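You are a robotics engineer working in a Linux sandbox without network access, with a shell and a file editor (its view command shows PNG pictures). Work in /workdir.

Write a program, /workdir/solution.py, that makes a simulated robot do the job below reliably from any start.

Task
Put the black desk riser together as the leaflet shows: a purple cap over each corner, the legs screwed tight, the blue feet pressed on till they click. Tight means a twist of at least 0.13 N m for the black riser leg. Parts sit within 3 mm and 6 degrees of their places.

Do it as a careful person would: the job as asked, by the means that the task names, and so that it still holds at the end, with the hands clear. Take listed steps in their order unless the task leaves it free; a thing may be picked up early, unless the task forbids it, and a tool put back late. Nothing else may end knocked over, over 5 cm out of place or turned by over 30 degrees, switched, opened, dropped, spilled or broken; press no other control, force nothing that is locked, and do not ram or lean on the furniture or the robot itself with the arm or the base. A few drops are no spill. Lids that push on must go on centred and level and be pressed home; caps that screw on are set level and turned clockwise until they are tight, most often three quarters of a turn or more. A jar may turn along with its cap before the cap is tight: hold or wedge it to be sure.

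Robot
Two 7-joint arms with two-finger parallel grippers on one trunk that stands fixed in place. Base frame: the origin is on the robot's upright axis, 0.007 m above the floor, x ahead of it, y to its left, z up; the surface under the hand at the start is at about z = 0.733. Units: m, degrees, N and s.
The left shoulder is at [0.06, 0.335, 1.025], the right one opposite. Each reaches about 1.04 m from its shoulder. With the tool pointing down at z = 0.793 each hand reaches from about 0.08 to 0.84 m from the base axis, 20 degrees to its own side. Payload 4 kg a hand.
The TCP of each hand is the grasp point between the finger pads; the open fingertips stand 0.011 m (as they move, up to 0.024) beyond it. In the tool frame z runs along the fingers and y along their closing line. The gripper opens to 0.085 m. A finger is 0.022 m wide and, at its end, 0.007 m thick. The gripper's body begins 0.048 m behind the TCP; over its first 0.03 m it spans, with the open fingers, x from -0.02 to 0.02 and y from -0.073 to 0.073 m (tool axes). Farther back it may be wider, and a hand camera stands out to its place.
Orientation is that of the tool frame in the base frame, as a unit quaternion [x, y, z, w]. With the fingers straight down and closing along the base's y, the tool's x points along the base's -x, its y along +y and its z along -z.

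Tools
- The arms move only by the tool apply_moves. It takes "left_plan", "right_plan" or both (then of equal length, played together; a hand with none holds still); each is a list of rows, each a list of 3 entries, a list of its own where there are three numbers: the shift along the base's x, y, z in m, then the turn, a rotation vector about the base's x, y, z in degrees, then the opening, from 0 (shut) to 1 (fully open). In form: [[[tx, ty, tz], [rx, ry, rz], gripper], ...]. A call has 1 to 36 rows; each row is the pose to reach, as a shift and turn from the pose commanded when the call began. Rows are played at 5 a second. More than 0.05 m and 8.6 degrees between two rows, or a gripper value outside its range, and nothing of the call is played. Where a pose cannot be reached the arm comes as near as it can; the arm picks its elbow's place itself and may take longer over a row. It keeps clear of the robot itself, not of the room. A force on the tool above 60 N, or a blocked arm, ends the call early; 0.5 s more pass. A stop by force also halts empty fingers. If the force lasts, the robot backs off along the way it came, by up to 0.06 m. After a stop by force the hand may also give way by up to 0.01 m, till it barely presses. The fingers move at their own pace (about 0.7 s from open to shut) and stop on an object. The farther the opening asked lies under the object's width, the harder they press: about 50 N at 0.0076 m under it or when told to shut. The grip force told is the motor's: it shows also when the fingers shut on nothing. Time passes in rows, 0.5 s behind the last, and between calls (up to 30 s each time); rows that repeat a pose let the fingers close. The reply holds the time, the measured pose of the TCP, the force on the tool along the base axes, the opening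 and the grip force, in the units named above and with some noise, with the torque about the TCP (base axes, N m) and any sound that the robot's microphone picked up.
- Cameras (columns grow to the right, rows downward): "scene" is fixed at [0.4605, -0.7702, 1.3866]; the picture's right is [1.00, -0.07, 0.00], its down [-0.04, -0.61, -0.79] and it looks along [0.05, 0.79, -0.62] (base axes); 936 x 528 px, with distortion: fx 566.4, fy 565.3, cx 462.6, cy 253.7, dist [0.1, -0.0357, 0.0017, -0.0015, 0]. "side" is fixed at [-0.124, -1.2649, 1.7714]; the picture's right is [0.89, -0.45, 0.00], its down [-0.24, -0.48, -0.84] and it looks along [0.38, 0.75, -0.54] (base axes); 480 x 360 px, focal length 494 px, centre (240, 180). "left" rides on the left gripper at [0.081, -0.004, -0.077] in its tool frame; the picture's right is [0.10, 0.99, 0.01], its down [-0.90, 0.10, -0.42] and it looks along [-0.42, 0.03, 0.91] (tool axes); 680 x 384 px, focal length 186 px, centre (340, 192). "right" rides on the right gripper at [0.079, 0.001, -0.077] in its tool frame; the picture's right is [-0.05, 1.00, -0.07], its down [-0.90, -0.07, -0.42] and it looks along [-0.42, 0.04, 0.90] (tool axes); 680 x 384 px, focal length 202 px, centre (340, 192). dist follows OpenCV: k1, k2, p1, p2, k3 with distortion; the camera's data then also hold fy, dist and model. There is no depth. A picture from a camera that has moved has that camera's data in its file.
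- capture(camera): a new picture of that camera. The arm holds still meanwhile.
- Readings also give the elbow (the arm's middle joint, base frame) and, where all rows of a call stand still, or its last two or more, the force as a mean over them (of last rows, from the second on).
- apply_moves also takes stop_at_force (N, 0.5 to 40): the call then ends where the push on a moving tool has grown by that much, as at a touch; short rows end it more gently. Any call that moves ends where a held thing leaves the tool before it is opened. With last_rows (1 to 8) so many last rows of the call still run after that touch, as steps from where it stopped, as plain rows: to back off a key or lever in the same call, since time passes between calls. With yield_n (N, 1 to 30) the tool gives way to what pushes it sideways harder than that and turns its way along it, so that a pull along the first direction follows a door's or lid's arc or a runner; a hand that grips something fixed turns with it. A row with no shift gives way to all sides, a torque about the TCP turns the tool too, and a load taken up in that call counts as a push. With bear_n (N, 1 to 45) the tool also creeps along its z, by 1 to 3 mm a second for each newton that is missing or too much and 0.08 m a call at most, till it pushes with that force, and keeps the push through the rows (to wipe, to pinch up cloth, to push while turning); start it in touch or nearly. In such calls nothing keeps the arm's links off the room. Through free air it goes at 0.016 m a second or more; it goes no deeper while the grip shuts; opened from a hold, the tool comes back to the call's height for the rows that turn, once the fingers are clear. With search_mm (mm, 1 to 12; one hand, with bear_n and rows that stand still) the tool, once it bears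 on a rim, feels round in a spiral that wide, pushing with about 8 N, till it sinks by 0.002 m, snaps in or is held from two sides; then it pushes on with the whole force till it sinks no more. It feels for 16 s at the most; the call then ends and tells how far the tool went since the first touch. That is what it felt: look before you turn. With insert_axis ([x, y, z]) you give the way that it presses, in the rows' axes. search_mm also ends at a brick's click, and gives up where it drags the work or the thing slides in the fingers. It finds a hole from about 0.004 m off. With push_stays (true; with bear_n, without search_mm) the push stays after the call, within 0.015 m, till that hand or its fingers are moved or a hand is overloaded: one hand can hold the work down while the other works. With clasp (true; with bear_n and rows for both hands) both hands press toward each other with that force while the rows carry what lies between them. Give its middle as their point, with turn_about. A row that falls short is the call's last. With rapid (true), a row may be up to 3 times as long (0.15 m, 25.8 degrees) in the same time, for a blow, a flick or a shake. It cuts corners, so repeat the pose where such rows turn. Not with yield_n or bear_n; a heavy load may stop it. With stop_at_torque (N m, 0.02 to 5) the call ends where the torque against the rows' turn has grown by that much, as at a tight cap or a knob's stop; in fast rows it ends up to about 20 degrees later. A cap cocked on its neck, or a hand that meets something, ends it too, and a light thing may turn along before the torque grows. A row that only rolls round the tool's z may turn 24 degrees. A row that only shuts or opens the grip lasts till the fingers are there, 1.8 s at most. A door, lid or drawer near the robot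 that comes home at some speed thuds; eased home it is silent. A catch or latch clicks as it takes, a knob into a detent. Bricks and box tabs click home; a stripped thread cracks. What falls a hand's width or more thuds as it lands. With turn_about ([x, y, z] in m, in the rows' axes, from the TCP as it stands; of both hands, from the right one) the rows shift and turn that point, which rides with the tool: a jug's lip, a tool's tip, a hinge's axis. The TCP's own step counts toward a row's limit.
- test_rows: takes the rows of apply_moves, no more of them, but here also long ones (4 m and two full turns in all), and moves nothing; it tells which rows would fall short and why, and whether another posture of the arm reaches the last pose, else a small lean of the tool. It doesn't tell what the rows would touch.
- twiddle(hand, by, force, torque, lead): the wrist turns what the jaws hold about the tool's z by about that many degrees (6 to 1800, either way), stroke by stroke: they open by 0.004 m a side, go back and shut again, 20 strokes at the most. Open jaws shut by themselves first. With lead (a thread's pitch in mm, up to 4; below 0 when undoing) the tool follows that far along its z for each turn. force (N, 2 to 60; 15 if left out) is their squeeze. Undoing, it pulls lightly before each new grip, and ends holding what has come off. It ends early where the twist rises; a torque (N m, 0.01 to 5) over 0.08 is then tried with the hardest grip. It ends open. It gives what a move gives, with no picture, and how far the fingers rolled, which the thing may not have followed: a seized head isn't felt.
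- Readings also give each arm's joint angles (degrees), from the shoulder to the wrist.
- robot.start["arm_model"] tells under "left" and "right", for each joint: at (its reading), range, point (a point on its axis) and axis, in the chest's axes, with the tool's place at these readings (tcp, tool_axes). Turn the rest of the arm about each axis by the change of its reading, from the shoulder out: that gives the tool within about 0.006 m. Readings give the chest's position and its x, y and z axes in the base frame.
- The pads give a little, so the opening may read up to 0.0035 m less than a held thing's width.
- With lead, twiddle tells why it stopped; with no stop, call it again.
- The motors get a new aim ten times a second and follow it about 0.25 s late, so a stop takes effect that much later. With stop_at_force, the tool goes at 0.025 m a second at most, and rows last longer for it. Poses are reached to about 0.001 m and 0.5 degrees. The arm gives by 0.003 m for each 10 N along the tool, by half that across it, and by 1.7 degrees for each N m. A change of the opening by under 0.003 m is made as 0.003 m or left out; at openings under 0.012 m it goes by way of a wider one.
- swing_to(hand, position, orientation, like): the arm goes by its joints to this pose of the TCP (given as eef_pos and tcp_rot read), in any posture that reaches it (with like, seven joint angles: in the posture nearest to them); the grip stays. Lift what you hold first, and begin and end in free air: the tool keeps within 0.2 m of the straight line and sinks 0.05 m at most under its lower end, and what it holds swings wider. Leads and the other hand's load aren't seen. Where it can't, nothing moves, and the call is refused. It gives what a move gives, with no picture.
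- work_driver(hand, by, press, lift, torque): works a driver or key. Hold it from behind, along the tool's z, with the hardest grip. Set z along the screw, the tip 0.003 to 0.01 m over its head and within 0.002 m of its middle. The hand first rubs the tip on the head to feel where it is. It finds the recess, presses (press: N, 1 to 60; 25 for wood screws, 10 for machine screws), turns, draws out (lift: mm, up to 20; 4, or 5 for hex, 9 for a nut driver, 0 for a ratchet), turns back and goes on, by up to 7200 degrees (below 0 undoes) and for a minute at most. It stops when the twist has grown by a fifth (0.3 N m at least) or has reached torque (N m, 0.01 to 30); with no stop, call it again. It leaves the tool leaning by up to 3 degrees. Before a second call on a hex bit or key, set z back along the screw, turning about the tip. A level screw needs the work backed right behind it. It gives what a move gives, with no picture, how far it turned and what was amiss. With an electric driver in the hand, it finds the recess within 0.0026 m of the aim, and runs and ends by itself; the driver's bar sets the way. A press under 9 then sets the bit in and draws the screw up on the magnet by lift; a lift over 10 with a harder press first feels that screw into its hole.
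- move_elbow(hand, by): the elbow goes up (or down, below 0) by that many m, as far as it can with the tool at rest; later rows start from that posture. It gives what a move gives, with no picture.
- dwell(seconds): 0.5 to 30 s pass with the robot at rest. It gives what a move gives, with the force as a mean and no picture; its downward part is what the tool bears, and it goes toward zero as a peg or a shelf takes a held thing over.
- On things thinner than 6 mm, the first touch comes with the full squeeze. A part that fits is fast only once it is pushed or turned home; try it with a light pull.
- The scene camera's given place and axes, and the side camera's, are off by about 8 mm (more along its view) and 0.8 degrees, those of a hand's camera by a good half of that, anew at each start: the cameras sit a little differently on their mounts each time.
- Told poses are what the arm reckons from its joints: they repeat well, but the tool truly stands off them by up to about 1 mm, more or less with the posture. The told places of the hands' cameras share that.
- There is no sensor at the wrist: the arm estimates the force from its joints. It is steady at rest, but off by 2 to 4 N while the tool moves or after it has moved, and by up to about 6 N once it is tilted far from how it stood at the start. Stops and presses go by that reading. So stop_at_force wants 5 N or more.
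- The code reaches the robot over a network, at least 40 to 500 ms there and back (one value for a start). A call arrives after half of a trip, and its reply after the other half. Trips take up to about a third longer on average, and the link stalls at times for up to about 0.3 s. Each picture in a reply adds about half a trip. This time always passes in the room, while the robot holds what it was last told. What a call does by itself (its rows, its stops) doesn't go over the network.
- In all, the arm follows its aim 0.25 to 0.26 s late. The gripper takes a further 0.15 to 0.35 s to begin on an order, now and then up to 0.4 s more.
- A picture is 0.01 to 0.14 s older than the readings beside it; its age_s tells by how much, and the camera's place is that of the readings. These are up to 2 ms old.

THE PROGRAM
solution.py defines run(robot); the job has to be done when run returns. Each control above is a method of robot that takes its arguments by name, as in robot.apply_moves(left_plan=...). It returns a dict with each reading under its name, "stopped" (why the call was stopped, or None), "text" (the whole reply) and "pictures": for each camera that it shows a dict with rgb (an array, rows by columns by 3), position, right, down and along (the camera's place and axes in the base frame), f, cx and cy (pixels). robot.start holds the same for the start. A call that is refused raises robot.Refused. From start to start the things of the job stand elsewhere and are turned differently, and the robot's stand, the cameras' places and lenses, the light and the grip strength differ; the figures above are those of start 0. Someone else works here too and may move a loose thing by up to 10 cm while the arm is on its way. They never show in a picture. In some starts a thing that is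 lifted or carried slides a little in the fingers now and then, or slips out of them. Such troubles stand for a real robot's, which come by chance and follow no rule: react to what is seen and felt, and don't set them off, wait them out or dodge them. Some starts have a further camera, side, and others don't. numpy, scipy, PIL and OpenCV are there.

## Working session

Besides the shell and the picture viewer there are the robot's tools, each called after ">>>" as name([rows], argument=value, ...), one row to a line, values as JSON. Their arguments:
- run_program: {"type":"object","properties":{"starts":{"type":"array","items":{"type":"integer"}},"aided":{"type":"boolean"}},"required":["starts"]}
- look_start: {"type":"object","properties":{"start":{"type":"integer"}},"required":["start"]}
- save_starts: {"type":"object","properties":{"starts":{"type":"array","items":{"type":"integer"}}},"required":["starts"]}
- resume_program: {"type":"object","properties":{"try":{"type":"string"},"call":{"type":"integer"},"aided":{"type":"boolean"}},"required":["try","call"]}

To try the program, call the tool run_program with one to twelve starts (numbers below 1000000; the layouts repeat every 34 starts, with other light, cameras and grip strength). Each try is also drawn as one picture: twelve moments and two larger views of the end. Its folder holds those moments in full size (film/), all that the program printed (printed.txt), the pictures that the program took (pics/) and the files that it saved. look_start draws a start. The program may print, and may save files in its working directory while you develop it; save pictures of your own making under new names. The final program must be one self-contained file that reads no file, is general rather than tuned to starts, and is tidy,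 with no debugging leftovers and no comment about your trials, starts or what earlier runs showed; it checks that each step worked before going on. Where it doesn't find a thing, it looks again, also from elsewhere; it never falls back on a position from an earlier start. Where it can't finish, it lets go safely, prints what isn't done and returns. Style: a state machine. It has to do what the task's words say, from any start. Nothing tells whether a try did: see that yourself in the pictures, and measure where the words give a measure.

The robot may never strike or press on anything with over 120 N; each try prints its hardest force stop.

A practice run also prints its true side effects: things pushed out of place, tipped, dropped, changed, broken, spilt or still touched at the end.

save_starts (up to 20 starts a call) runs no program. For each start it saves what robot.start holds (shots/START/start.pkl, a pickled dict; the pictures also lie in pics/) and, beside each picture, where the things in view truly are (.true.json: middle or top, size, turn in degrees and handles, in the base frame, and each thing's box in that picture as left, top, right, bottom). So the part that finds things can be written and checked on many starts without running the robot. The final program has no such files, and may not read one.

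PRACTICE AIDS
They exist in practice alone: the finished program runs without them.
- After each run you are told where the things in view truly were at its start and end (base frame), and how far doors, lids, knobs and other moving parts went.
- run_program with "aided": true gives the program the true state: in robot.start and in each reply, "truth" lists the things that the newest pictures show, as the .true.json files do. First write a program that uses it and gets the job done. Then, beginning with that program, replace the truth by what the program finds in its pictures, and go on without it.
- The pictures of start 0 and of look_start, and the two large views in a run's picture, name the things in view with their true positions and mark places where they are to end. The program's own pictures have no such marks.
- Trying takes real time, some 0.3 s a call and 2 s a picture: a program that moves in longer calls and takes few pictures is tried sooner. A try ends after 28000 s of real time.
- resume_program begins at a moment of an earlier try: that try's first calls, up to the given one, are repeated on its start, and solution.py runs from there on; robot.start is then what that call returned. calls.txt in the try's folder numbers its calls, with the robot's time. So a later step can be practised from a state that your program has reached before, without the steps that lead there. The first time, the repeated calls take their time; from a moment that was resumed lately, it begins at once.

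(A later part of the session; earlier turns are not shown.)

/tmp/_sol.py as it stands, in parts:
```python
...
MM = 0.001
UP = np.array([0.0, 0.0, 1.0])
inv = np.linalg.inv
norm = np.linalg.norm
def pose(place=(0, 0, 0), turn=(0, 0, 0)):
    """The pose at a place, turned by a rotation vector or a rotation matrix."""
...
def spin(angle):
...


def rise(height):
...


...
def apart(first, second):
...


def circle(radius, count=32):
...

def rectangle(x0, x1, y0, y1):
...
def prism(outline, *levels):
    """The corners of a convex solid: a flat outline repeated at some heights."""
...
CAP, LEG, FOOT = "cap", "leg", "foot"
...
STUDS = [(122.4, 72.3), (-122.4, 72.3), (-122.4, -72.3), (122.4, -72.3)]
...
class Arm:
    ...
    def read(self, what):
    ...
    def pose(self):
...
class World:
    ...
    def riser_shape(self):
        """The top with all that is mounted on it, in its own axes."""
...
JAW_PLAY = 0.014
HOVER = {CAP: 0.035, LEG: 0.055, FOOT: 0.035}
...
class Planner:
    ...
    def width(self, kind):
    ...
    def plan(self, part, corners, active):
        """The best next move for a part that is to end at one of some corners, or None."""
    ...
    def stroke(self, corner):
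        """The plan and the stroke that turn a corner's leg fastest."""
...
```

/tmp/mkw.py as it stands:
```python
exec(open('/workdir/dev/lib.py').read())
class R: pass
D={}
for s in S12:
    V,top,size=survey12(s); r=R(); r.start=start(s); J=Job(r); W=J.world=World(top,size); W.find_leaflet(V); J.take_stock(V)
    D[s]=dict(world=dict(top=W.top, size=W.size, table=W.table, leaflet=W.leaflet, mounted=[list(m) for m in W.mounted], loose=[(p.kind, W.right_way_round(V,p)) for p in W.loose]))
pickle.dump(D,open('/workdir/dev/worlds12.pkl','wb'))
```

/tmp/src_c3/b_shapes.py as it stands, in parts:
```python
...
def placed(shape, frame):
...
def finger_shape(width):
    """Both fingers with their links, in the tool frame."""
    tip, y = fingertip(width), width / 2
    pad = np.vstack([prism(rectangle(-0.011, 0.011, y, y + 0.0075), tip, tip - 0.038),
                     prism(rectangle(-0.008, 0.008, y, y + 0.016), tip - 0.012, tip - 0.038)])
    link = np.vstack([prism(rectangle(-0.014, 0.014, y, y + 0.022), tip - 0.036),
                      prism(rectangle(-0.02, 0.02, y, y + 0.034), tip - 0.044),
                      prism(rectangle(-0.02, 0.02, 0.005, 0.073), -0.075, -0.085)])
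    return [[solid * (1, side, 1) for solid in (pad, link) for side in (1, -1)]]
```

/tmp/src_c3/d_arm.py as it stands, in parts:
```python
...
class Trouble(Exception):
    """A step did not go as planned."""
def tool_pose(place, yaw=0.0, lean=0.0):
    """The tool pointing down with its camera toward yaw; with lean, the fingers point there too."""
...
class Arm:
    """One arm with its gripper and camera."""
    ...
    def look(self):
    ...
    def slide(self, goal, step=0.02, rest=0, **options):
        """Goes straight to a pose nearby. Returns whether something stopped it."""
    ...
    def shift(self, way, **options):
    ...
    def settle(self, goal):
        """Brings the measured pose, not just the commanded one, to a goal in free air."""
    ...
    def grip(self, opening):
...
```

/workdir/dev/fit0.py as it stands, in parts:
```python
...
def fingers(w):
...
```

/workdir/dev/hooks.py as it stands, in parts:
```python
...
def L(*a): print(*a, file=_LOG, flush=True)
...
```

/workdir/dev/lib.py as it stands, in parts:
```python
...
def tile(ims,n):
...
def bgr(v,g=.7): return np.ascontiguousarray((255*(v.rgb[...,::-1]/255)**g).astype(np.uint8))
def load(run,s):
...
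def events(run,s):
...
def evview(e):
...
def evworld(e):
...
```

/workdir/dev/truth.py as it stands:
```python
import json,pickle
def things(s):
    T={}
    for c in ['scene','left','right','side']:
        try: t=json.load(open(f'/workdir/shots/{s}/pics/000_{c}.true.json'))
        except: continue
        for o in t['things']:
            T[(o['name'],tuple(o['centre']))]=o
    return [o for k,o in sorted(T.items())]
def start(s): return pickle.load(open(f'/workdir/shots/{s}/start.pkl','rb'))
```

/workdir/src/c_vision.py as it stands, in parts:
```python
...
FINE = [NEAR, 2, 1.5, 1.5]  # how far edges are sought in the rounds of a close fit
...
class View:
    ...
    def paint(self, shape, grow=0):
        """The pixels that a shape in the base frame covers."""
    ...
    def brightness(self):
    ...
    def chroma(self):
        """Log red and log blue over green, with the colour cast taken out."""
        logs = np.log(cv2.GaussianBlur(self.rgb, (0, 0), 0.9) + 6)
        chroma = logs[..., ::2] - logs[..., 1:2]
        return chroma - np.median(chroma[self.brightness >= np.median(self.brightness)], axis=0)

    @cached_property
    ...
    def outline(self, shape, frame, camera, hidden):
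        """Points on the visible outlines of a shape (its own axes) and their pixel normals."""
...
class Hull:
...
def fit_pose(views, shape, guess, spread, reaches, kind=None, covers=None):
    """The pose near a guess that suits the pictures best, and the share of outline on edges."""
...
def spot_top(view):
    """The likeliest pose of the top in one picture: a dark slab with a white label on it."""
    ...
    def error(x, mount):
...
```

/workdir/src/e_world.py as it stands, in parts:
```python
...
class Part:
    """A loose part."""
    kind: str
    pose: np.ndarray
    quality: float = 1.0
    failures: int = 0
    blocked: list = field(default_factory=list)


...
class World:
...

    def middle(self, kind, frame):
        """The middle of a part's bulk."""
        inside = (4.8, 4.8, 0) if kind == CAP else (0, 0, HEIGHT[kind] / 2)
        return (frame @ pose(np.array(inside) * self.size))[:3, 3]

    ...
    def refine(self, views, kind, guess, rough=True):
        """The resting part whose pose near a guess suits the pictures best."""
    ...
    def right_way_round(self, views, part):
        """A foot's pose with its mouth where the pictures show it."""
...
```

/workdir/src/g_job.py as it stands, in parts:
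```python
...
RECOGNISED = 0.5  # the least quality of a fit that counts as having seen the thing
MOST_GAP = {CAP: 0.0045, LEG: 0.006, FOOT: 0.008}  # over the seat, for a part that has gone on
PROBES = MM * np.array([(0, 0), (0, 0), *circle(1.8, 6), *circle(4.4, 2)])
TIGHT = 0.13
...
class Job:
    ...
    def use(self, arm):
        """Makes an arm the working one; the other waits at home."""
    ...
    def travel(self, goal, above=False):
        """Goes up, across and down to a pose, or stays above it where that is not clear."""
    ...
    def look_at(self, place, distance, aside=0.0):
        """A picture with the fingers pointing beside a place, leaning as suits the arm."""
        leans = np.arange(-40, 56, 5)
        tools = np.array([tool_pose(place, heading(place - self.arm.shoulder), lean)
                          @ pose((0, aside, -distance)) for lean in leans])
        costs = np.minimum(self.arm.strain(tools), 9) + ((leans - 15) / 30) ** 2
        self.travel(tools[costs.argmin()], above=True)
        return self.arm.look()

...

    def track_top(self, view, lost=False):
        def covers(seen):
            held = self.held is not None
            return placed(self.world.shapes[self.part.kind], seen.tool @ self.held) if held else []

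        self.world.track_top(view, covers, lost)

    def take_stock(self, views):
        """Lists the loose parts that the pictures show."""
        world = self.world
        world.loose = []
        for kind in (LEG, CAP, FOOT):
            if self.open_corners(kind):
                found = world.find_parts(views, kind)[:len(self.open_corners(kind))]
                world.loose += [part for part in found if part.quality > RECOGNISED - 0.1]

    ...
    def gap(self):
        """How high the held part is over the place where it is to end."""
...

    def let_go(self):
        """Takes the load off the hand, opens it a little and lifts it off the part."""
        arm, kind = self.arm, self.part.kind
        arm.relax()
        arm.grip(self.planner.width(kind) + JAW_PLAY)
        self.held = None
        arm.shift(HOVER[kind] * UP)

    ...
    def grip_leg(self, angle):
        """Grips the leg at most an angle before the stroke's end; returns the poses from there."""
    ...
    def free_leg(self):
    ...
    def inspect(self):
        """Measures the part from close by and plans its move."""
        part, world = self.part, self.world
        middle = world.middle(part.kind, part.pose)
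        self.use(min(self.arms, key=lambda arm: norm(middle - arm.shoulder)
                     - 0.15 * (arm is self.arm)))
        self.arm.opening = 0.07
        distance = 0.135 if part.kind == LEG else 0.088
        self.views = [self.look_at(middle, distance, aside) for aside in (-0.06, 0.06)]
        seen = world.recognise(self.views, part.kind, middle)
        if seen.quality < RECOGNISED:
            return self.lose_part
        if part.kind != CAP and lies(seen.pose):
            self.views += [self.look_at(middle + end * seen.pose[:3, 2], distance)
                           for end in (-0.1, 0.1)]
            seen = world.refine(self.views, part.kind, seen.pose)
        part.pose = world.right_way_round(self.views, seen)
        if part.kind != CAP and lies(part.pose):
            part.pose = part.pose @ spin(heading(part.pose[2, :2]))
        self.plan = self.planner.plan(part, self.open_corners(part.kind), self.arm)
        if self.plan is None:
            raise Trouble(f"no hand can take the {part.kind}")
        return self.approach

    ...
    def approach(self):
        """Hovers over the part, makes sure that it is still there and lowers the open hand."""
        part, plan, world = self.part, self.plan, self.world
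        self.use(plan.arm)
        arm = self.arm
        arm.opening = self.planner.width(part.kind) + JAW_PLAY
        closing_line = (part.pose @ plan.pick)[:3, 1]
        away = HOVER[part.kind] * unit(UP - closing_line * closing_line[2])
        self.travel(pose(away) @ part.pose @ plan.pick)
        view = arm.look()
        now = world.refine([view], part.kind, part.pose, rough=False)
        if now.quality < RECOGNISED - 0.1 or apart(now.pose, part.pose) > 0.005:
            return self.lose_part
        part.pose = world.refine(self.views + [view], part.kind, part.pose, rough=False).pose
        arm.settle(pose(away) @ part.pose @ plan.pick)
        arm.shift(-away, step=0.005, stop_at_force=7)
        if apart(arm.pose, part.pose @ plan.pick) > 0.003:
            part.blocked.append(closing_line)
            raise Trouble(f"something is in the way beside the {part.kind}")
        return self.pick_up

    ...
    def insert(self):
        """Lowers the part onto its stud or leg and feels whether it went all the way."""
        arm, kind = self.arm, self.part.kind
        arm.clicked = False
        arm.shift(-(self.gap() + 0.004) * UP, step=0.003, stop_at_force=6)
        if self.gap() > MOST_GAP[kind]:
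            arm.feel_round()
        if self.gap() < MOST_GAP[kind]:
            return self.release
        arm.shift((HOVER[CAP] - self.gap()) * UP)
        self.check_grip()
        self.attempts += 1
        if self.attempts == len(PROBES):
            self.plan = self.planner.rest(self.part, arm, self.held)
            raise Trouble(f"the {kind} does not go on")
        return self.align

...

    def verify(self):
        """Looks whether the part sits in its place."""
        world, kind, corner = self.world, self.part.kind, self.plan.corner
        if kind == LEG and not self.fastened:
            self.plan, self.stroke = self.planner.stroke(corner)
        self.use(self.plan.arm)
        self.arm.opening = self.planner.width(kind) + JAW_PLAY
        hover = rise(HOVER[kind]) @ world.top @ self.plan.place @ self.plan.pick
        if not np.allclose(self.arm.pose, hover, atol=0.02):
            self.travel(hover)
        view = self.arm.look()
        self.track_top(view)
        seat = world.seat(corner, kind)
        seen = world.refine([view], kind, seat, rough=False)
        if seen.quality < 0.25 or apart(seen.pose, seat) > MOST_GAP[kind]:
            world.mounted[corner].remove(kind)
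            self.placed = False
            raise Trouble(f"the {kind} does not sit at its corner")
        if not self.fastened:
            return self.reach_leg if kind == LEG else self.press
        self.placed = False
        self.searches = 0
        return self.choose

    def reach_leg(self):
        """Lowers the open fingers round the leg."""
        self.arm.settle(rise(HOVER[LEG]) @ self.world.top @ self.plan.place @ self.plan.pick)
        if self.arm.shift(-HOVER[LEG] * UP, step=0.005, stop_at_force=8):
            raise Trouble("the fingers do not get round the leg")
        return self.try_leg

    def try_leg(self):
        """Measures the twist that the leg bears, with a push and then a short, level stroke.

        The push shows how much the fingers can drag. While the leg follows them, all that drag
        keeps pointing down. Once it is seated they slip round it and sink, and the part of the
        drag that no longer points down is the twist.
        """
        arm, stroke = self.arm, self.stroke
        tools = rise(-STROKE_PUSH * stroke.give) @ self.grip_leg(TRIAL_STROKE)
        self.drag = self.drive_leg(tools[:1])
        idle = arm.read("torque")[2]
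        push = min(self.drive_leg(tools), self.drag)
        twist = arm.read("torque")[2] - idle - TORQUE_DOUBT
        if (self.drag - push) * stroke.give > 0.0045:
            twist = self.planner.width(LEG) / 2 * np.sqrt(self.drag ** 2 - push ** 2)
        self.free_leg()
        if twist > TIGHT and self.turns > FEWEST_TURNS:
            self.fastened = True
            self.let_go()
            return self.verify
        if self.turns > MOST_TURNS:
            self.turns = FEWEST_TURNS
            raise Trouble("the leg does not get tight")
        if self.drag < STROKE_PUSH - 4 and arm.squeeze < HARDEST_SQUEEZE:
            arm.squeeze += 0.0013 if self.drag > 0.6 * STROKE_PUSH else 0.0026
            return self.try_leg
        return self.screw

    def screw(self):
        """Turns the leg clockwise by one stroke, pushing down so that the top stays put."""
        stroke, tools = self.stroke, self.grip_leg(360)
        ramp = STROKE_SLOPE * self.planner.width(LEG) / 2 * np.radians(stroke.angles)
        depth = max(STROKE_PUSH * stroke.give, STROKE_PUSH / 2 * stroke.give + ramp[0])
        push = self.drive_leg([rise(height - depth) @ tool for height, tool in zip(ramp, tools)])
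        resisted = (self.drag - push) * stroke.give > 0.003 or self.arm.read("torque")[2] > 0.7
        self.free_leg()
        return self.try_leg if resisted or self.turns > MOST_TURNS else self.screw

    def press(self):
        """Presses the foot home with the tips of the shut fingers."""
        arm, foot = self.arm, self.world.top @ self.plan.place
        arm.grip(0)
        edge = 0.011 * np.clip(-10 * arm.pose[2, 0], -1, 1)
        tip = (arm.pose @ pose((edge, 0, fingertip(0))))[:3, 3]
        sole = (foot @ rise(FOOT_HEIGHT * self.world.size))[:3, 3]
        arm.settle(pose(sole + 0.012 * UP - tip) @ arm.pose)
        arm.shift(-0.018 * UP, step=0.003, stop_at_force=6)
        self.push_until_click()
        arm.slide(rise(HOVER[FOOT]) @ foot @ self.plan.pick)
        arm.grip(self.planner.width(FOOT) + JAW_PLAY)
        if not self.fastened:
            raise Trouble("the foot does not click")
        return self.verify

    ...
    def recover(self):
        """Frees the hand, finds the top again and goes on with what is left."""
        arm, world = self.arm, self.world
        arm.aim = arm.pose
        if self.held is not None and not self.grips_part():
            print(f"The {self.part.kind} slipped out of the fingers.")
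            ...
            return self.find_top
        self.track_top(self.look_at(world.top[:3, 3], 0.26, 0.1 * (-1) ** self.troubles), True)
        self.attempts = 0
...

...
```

```bash
cd /workdir; python3 - <<'E'
p='/workdir/src/b_shapes.py'; s=open(p).read()
s=s.replace('''    return [[solid * (1, side, 1) for solid in (pad, link) for side in (1, -1)]]''','''    palm = prism(rectangle(-0.02, 0.02, -0.04, 0.04), -0.052, -0.085)
    return [[palm] + [solid * (1, side, 1) for solid in (pad, link) for side in (1, -1)]]''')
s=s.replace('"""Both fingers with their links, in the tool frame."""','"""Both fingers with their links and the palm, in the tool frame."""')
open(p,'w').write(s)
p='/workdir/src/c_vision.py'; s=open(p).read()
s=s.replace('''        """Log red and log blue over green, with the colour cast taken out."""
        logs = np.log(cv2.GaussianBlur(self.rgb, (0, 0), 0.9) + 6)
        chroma = logs[..., ::2] - logs[..., 1:2]
        return chroma - np.median(chroma[self.brightness >= np.median(self.brightness)], axis=0)
''','''        """Log red and log blue over green, counted from those of the grey fingers."""
        logs = np.log(cv2.GaussianBlur(self.rgb, (0, 0), 0.9) + 6)
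        chroma = logs[..., ::2] - logs[..., 1:2]
        return chroma - np.median(chroma[self.blind], axis=0)
''')
open(p,'w').write(s)
E
cat > /tmp/i.py <<'E'
exec(open('/workdir/dev/lib.py').read())
ims=[]
for run,s,cs in [(17,12,(524,)),(17,28,(86,89)),(16,0,(273,))]:
  for e in events(run,s):
    if e['call'] in cs:
        v=evview(e); im=bgr(v,.5); c,_=cv2.findContours(np.uint8(~v.blind),cv2.RETR_LIST,cv2.CHAIN_APPROX_NONE); cv2.drawContours(im,c,-1,(0,255,0),1); ims.append(im[170:,100:580])
cv2.imwrite('/tmp/a.png',tile(ims,2))
for run,s in [(16,0),(16,3),(16,16),(17,1),(17,12),(17,32)]:
    o=[]
    for e in events(run,s):
        if e['state'] not in('align','verify'): continue
        v=evview(e); W=evworld(e); t=[o for o in e['truth'] if 'top' in o['name']]
        if not t: continue
        cov=lambda seen: placed(W.shapes[e['part'][0]], seen.tool @ e['held']) if e['held'] is not None else []
        T=pose((*t[0]['centre'][:2],W.top[2,3]),(0,0,t[0]['yaw']))
        T,q=fit_pose([v],W.riser_shape(),T,[0.004, 0.004, 0.0003, 0, 0, 2],FINE,covers=cov)
        n=len(v.outline(W.riser_shape(),T,v.camera,v.blind|v.paint(cov(v),2))[0]); o.append((n,round(q*100),round(norm(T[:2,3]-t[0]['centre'][:2])*1000,1)))
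    print(run,s,len(o),' '.join('%d/%d/%.1f'%x for x in sorted(o)[:7]),'| worst q',' '.join('%d/%d/%.1f'%x for x in sorted(o,key=lambda x:x[1])[:3]))
E
python3 /tmp/i.py
```

```text
16 0 31 263/84/0.9 272/93/1.1 404/78/0.5 414/86/1.0 431/86/1.4 433/87/0.9 433/87/1.0 | worst q 768/76/0.7 404/78/0.5 827/78/0.3
16 3 41 194/95/0.8 243/72/0.9 315/75/0.9 322/93/0.8 340/89/0.8 369/73/1.0 375/77/1.0 | worst q 243/72/0.9 369/73/1.0 751/74/0.8
16 16 22 154/94/0.4 310/88/0.3 401/86/0.5 405/83/0.2 432/88/0.4 440/81/0.4 441/81/0.4 | worst q 563/75/0.2 842/77/0.3 1135/78/0.3
17 1 28 245/96/0.7 381/77/0.4 386/93/0.2 390/79/1.7 402/76/0.8 416/76/0.7 459/77/0.7 | worst q 659/70/0.7 555/72/1.0 877/75/0.6
17 12 26 11/0/0.0 123/93/1.1 197/91/1.1 199/90/2.1 274/92/0.5 275/84/1.1 403/90/2.2 | worst q 11/0/0.0 754/74/0.7 1030/77/0.6
17 32 30 191/90/1.1 291/86/0.7 329/86/0.5 341/90/1.2 363/81/0.9 436/83/1.1 489/88/1.4 | worst q 662/70/1.0 1037/73/1.3 742/74/1.0
```

View /tmp/a.png

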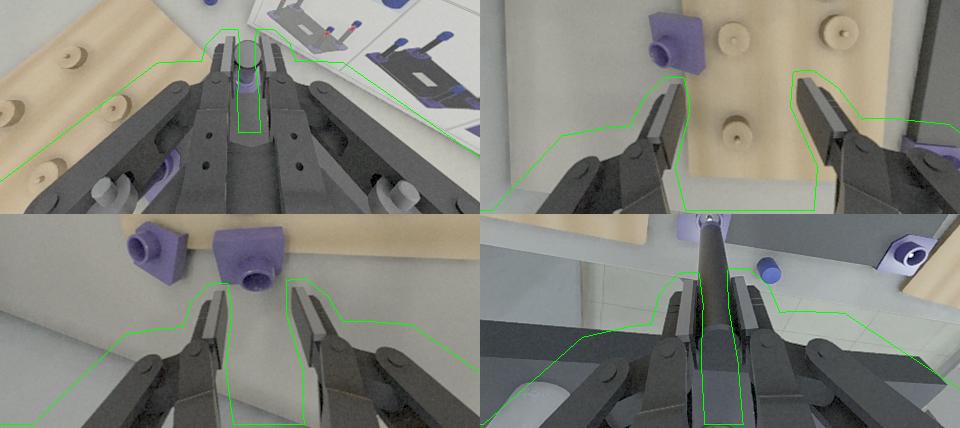

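```bash
cd /workdir; python3 - <<'E'
p='/workdir/src/c_vision.py'; s=open(p).read()
s=s.replace('''        return chroma - np.median(chroma[self.blind], axis=0)
''','''        fingers = self.blind & (self.brightness <= np.median(self.brightness[self.blind]))
        return chroma - np.median(chroma[fingers], axis=0)
''')
open(p,'w').write(s)
p='/workdir/src/e_world.py'; s=open(p).read()
a=s.index('    def track_top('); b=s.index('    def middle(')
s=s[:a]+'''    def track_top(self, view, cover):
        """Follows the top, which may have been pushed or turned, if enough of it is in view."""
        shape, old = self.riser_shape(), self.top
        hidden = view.blind | view.paint(cover, 2)

        def in_view(top):
            return len(view.outline(shape, top, view.camera, hidden)[0])

        def fit(guess, shift, turn, reaches):
            return fit_pose([view], shape, guess, [shift, shift, 0.0003, 0, 0, turn], reaches,
                            covers=lambda _: cover)

        def guesses():
            pivot = min((self.seat(corner, CAP) for corner in range(len(STUDS))),
                        key=lambda seat: apart(seat, view.tool))
            for angle in (0, -4, 4, -9, 9, -15, 15):
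                yield pivot @ spin(angle) @ inv(pivot) @ old
            spotted = spot_top(view)
            spotted[2, 3] = old[2, 3]
            yield spotted @ spin(180 * (spotted[:3, 0] @ old[:3, 0] < 0))

        if in_view(old) < 150:
            return
        top, share = fit(old, 0.004, 2, FINE)
        for guess in guesses():
            if share > 0.68:
                break
            other, other_share = fit(guess, 0.02, 6, [24, 16, 12, 8, 5, *FINE])
            if other_share > max(share + 0.05, 0.6) and in_view(other) > 200:
                top, share = other, other_share
        if share < 0.52:
            raise Trouble("the top is not where it was")
        top[2, 3] = (top[2, 3] + old[2, 3]) / 2
        self.top = top

'''+s[b:]
s=s.replace("    failures: int = 0\n","    sightings: int = 0  # how often in a row a close look has found it at this pose\n    failures: int = 0\n")
open(p,'w').write(s)

p='/workdir/src/g_job.py'; s=open(p).read()
a=s.index('    def track_top('); b=s.index('    def take_stock(')
s=s[:a]+'''    def track_top(self, view):
        cover = []
        if self.held is not None:
            cover = placed(self.world.shapes[self.part.kind], view.tool @ self.held)
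        self.world.track_top(view, cover)

'''+s[b:]
s=s.replace("0.1 * (-1) ** self.troubles), True)","0.1 * (-1) ** self.troubles))")
s=s.replace('''        self.arm.opening = 0.07
        distance = 0.135 if part.kind == LEG else 0.088
''','''        distance = CLOSE_LOOK[part.kind]
''')
s=s.replace('''        leans = np.arange(-40, 56, 5)
        tools = np.array([tool_pose(place, h''','''        if self.held is None:
            self.arm.opening = 0.07
        leans = np.arange(-40, 56, 5)
        tools = np.array([tool_pose(place, h''')
s=s.replace("PROBES = MM * np.array([(0, 0), (0, 0), *circle(1.8, 6), *circle(4.4, 2)])","CLOSE_LOOK = {CAP: 0.088, LEG: 0.135, FOOT: 0.088}\nPROBES = MM * np.array([(0, 0), (0, 0), (3, 0), (-3, 0), (0, 2), (0, -2)])")
s=s.replace('''        part.pose = world.right_way_round(self.views, seen)
''','''        unmoved = norm(world.middle(part.kind, seen.pose) - middle) < 0.003
        part.sightings = part.sightings * unmoved + 1
        part.pose = world.right_way_round(self.views, seen)
''')
s=s.replace('''        if now.quality < RECOGNISED - 0.1 or apart(now.pose, part.pose) > 0.005:
            return self.lose_part
        part.pose = world.refine(self.views + [view], part.kind, part.pose, rough=False).pose
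''','''        if now.quality > RECOGNISED and apart(now.pose, part.pose) < 0.005:
            part.pose = world.refine(self.views + [view], part.kind, part.pose, rough=False).pose
        elif part.sightings < 2:
            return self.inspect
''')
s=s.replace('''        arm.shift(-(self.gap() + 0.004) * UP, step=0.003, stop_at_force=6)
        if self.gap() > MOST_GAP[kind]:
            arm.feel_round()
        if self.gap() < MOST_GAP[kind]:
''','''        arm.shift(-(self.gap() + 0.008) * UP, step=0.003, stop_at_force=6)
        if self.gap() > MOST_GAP[kind]:
            arm.feel_round()
        if -0.006 < self.gap() < MOST_GAP[kind]:
''')
a=s.index('    def verify('); b=s.index('    def try_leg(')
s=s[:a]+'''    def verify(self):
        """Looks whether the part sits in its place."""
        world, kind, corner = self.world, self.part.kind, self.plan.corner
        for aside in (0.04, -0.06):
            view = self.look_at(world.middle(kind, world.seat(corner, kind)), CLOSE_LOOK[kind],
                                aside)
            self.track_top(view)
            seat = world.seat(corner, kind)
            seen = world.refine([view], kind, seat, rough=False)
            if seen.quality > RECOGNISED and apart(seen.pose, seat) < MOST_GAP[kind]:
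                break
        else:
            world.mounted[corner].remove(kind)
            self.placed = False
            raise Trouble(f"the {kind} does not sit at its corner")
        if not self.fastened:
            return self.reach_leg if kind == LEG else self.press
        self.placed = False
        self.searches = 0
        return self.choose

    def reach_leg(self):
        """Lowers the open fingers round the leg."""
        self.plan, self.stroke = self.planner.stroke(self.plan.corner)
        self.hover()
        if self.arm.shift(-HOVER[LEG] * UP, step=0.005, stop_at_force=8):
            raise Trouble("the fingers do not get round the leg")
        return self.try_leg

'''+s[b:]
s=s.replace('''    def let_go(self):''','''    def hover(self):
        """Brings the open hand over the part at its corner."""
        self.use(self.plan.arm)
        self.arm.opening = self.planner.width(self.part.kind) + JAW_PLAY
        over = rise(HOVER[self.part.kind]) @ self.world.top @ self.plan.place @ self.plan.pick
        self.travel(over)
        self.arm.settle(over)

    def let_go(self):''')
s=s.replace('''        arm, foot = self.arm, self.world.top @ self.plan.place
        arm.grip(0)
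''','''        self.hover()
        arm, foot = self.arm, self.world.top @ self.plan.place
        arm.grip(0)
''')
s=s.replace('''        arm.slide(rise(HOVER[FOOT]) @ foot @ self.plan.pick)
        arm.grip(self.planner.width(FOOT) + JAW_PLAY)
''','''        arm.slide(rise(HOVER[FOOT]) @ foot @ self.plan.pick)
''')
s=s.replace('''        resisted = (self.drag - push) * stroke.give > 0.003 or self.arm.read("torque")[2] > 0.7
        self.free_leg()
''','''        resisted = (self.drag - push) * stroke.give > 0.003 or arm.read("torque")[2] > 0.7
        drifted = norm((arm.pose - arm.aim)[:2, 3]) > 0.003
        self.free_leg()
        if drifted:
            self.track_top(arm.look())
''')
s=s.replace("        stroke, tools = self.stroke, self.grip_leg(360)\n","        arm, stroke, tools = self.arm, self.stroke, self.grip_leg(360)\n")
open(p,'w').write(s)
E
cp dev/extra0.py dev/extra.py; cat >> dev/extra.py <<'E'
_fr = Arm.feel_round
def feel_round(a):
    j = _S['job']; t = _S['t']; g = j.gap() * 1000; _fr(a)
    L('    felt gap %.1f -> %.1f' % (g, j.gap() * 1000), 'off', ((j.arm.pose @ j.held) - j.world.top @ j.plan.place)[:2, 3] * 1000, 'dt %.0f' % (_S['t'] - t))
Arm.feel_round = feel_round
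E
cp dev/extra.py dev/extra0.py
dev/build.sh; grep -n "def route" -A8 src/d_arm.py >/dev/null; python3 /tmp/mkw.py && python3 - <<'E'
import pickle
D=pickle.load(open('/workdir/dev/worlds12.pkl','rb')); print({s:len(d['world']['loose']) for s,d in D.items()})
E
```

```text
1671 solution.py
{3: 12, 5: 12, 9: 12, 12: 12, 16: 12, 19: 12, 26: 12, 27: 12, 28: 12, 29: 12, 31: 12, 32: 12}
```

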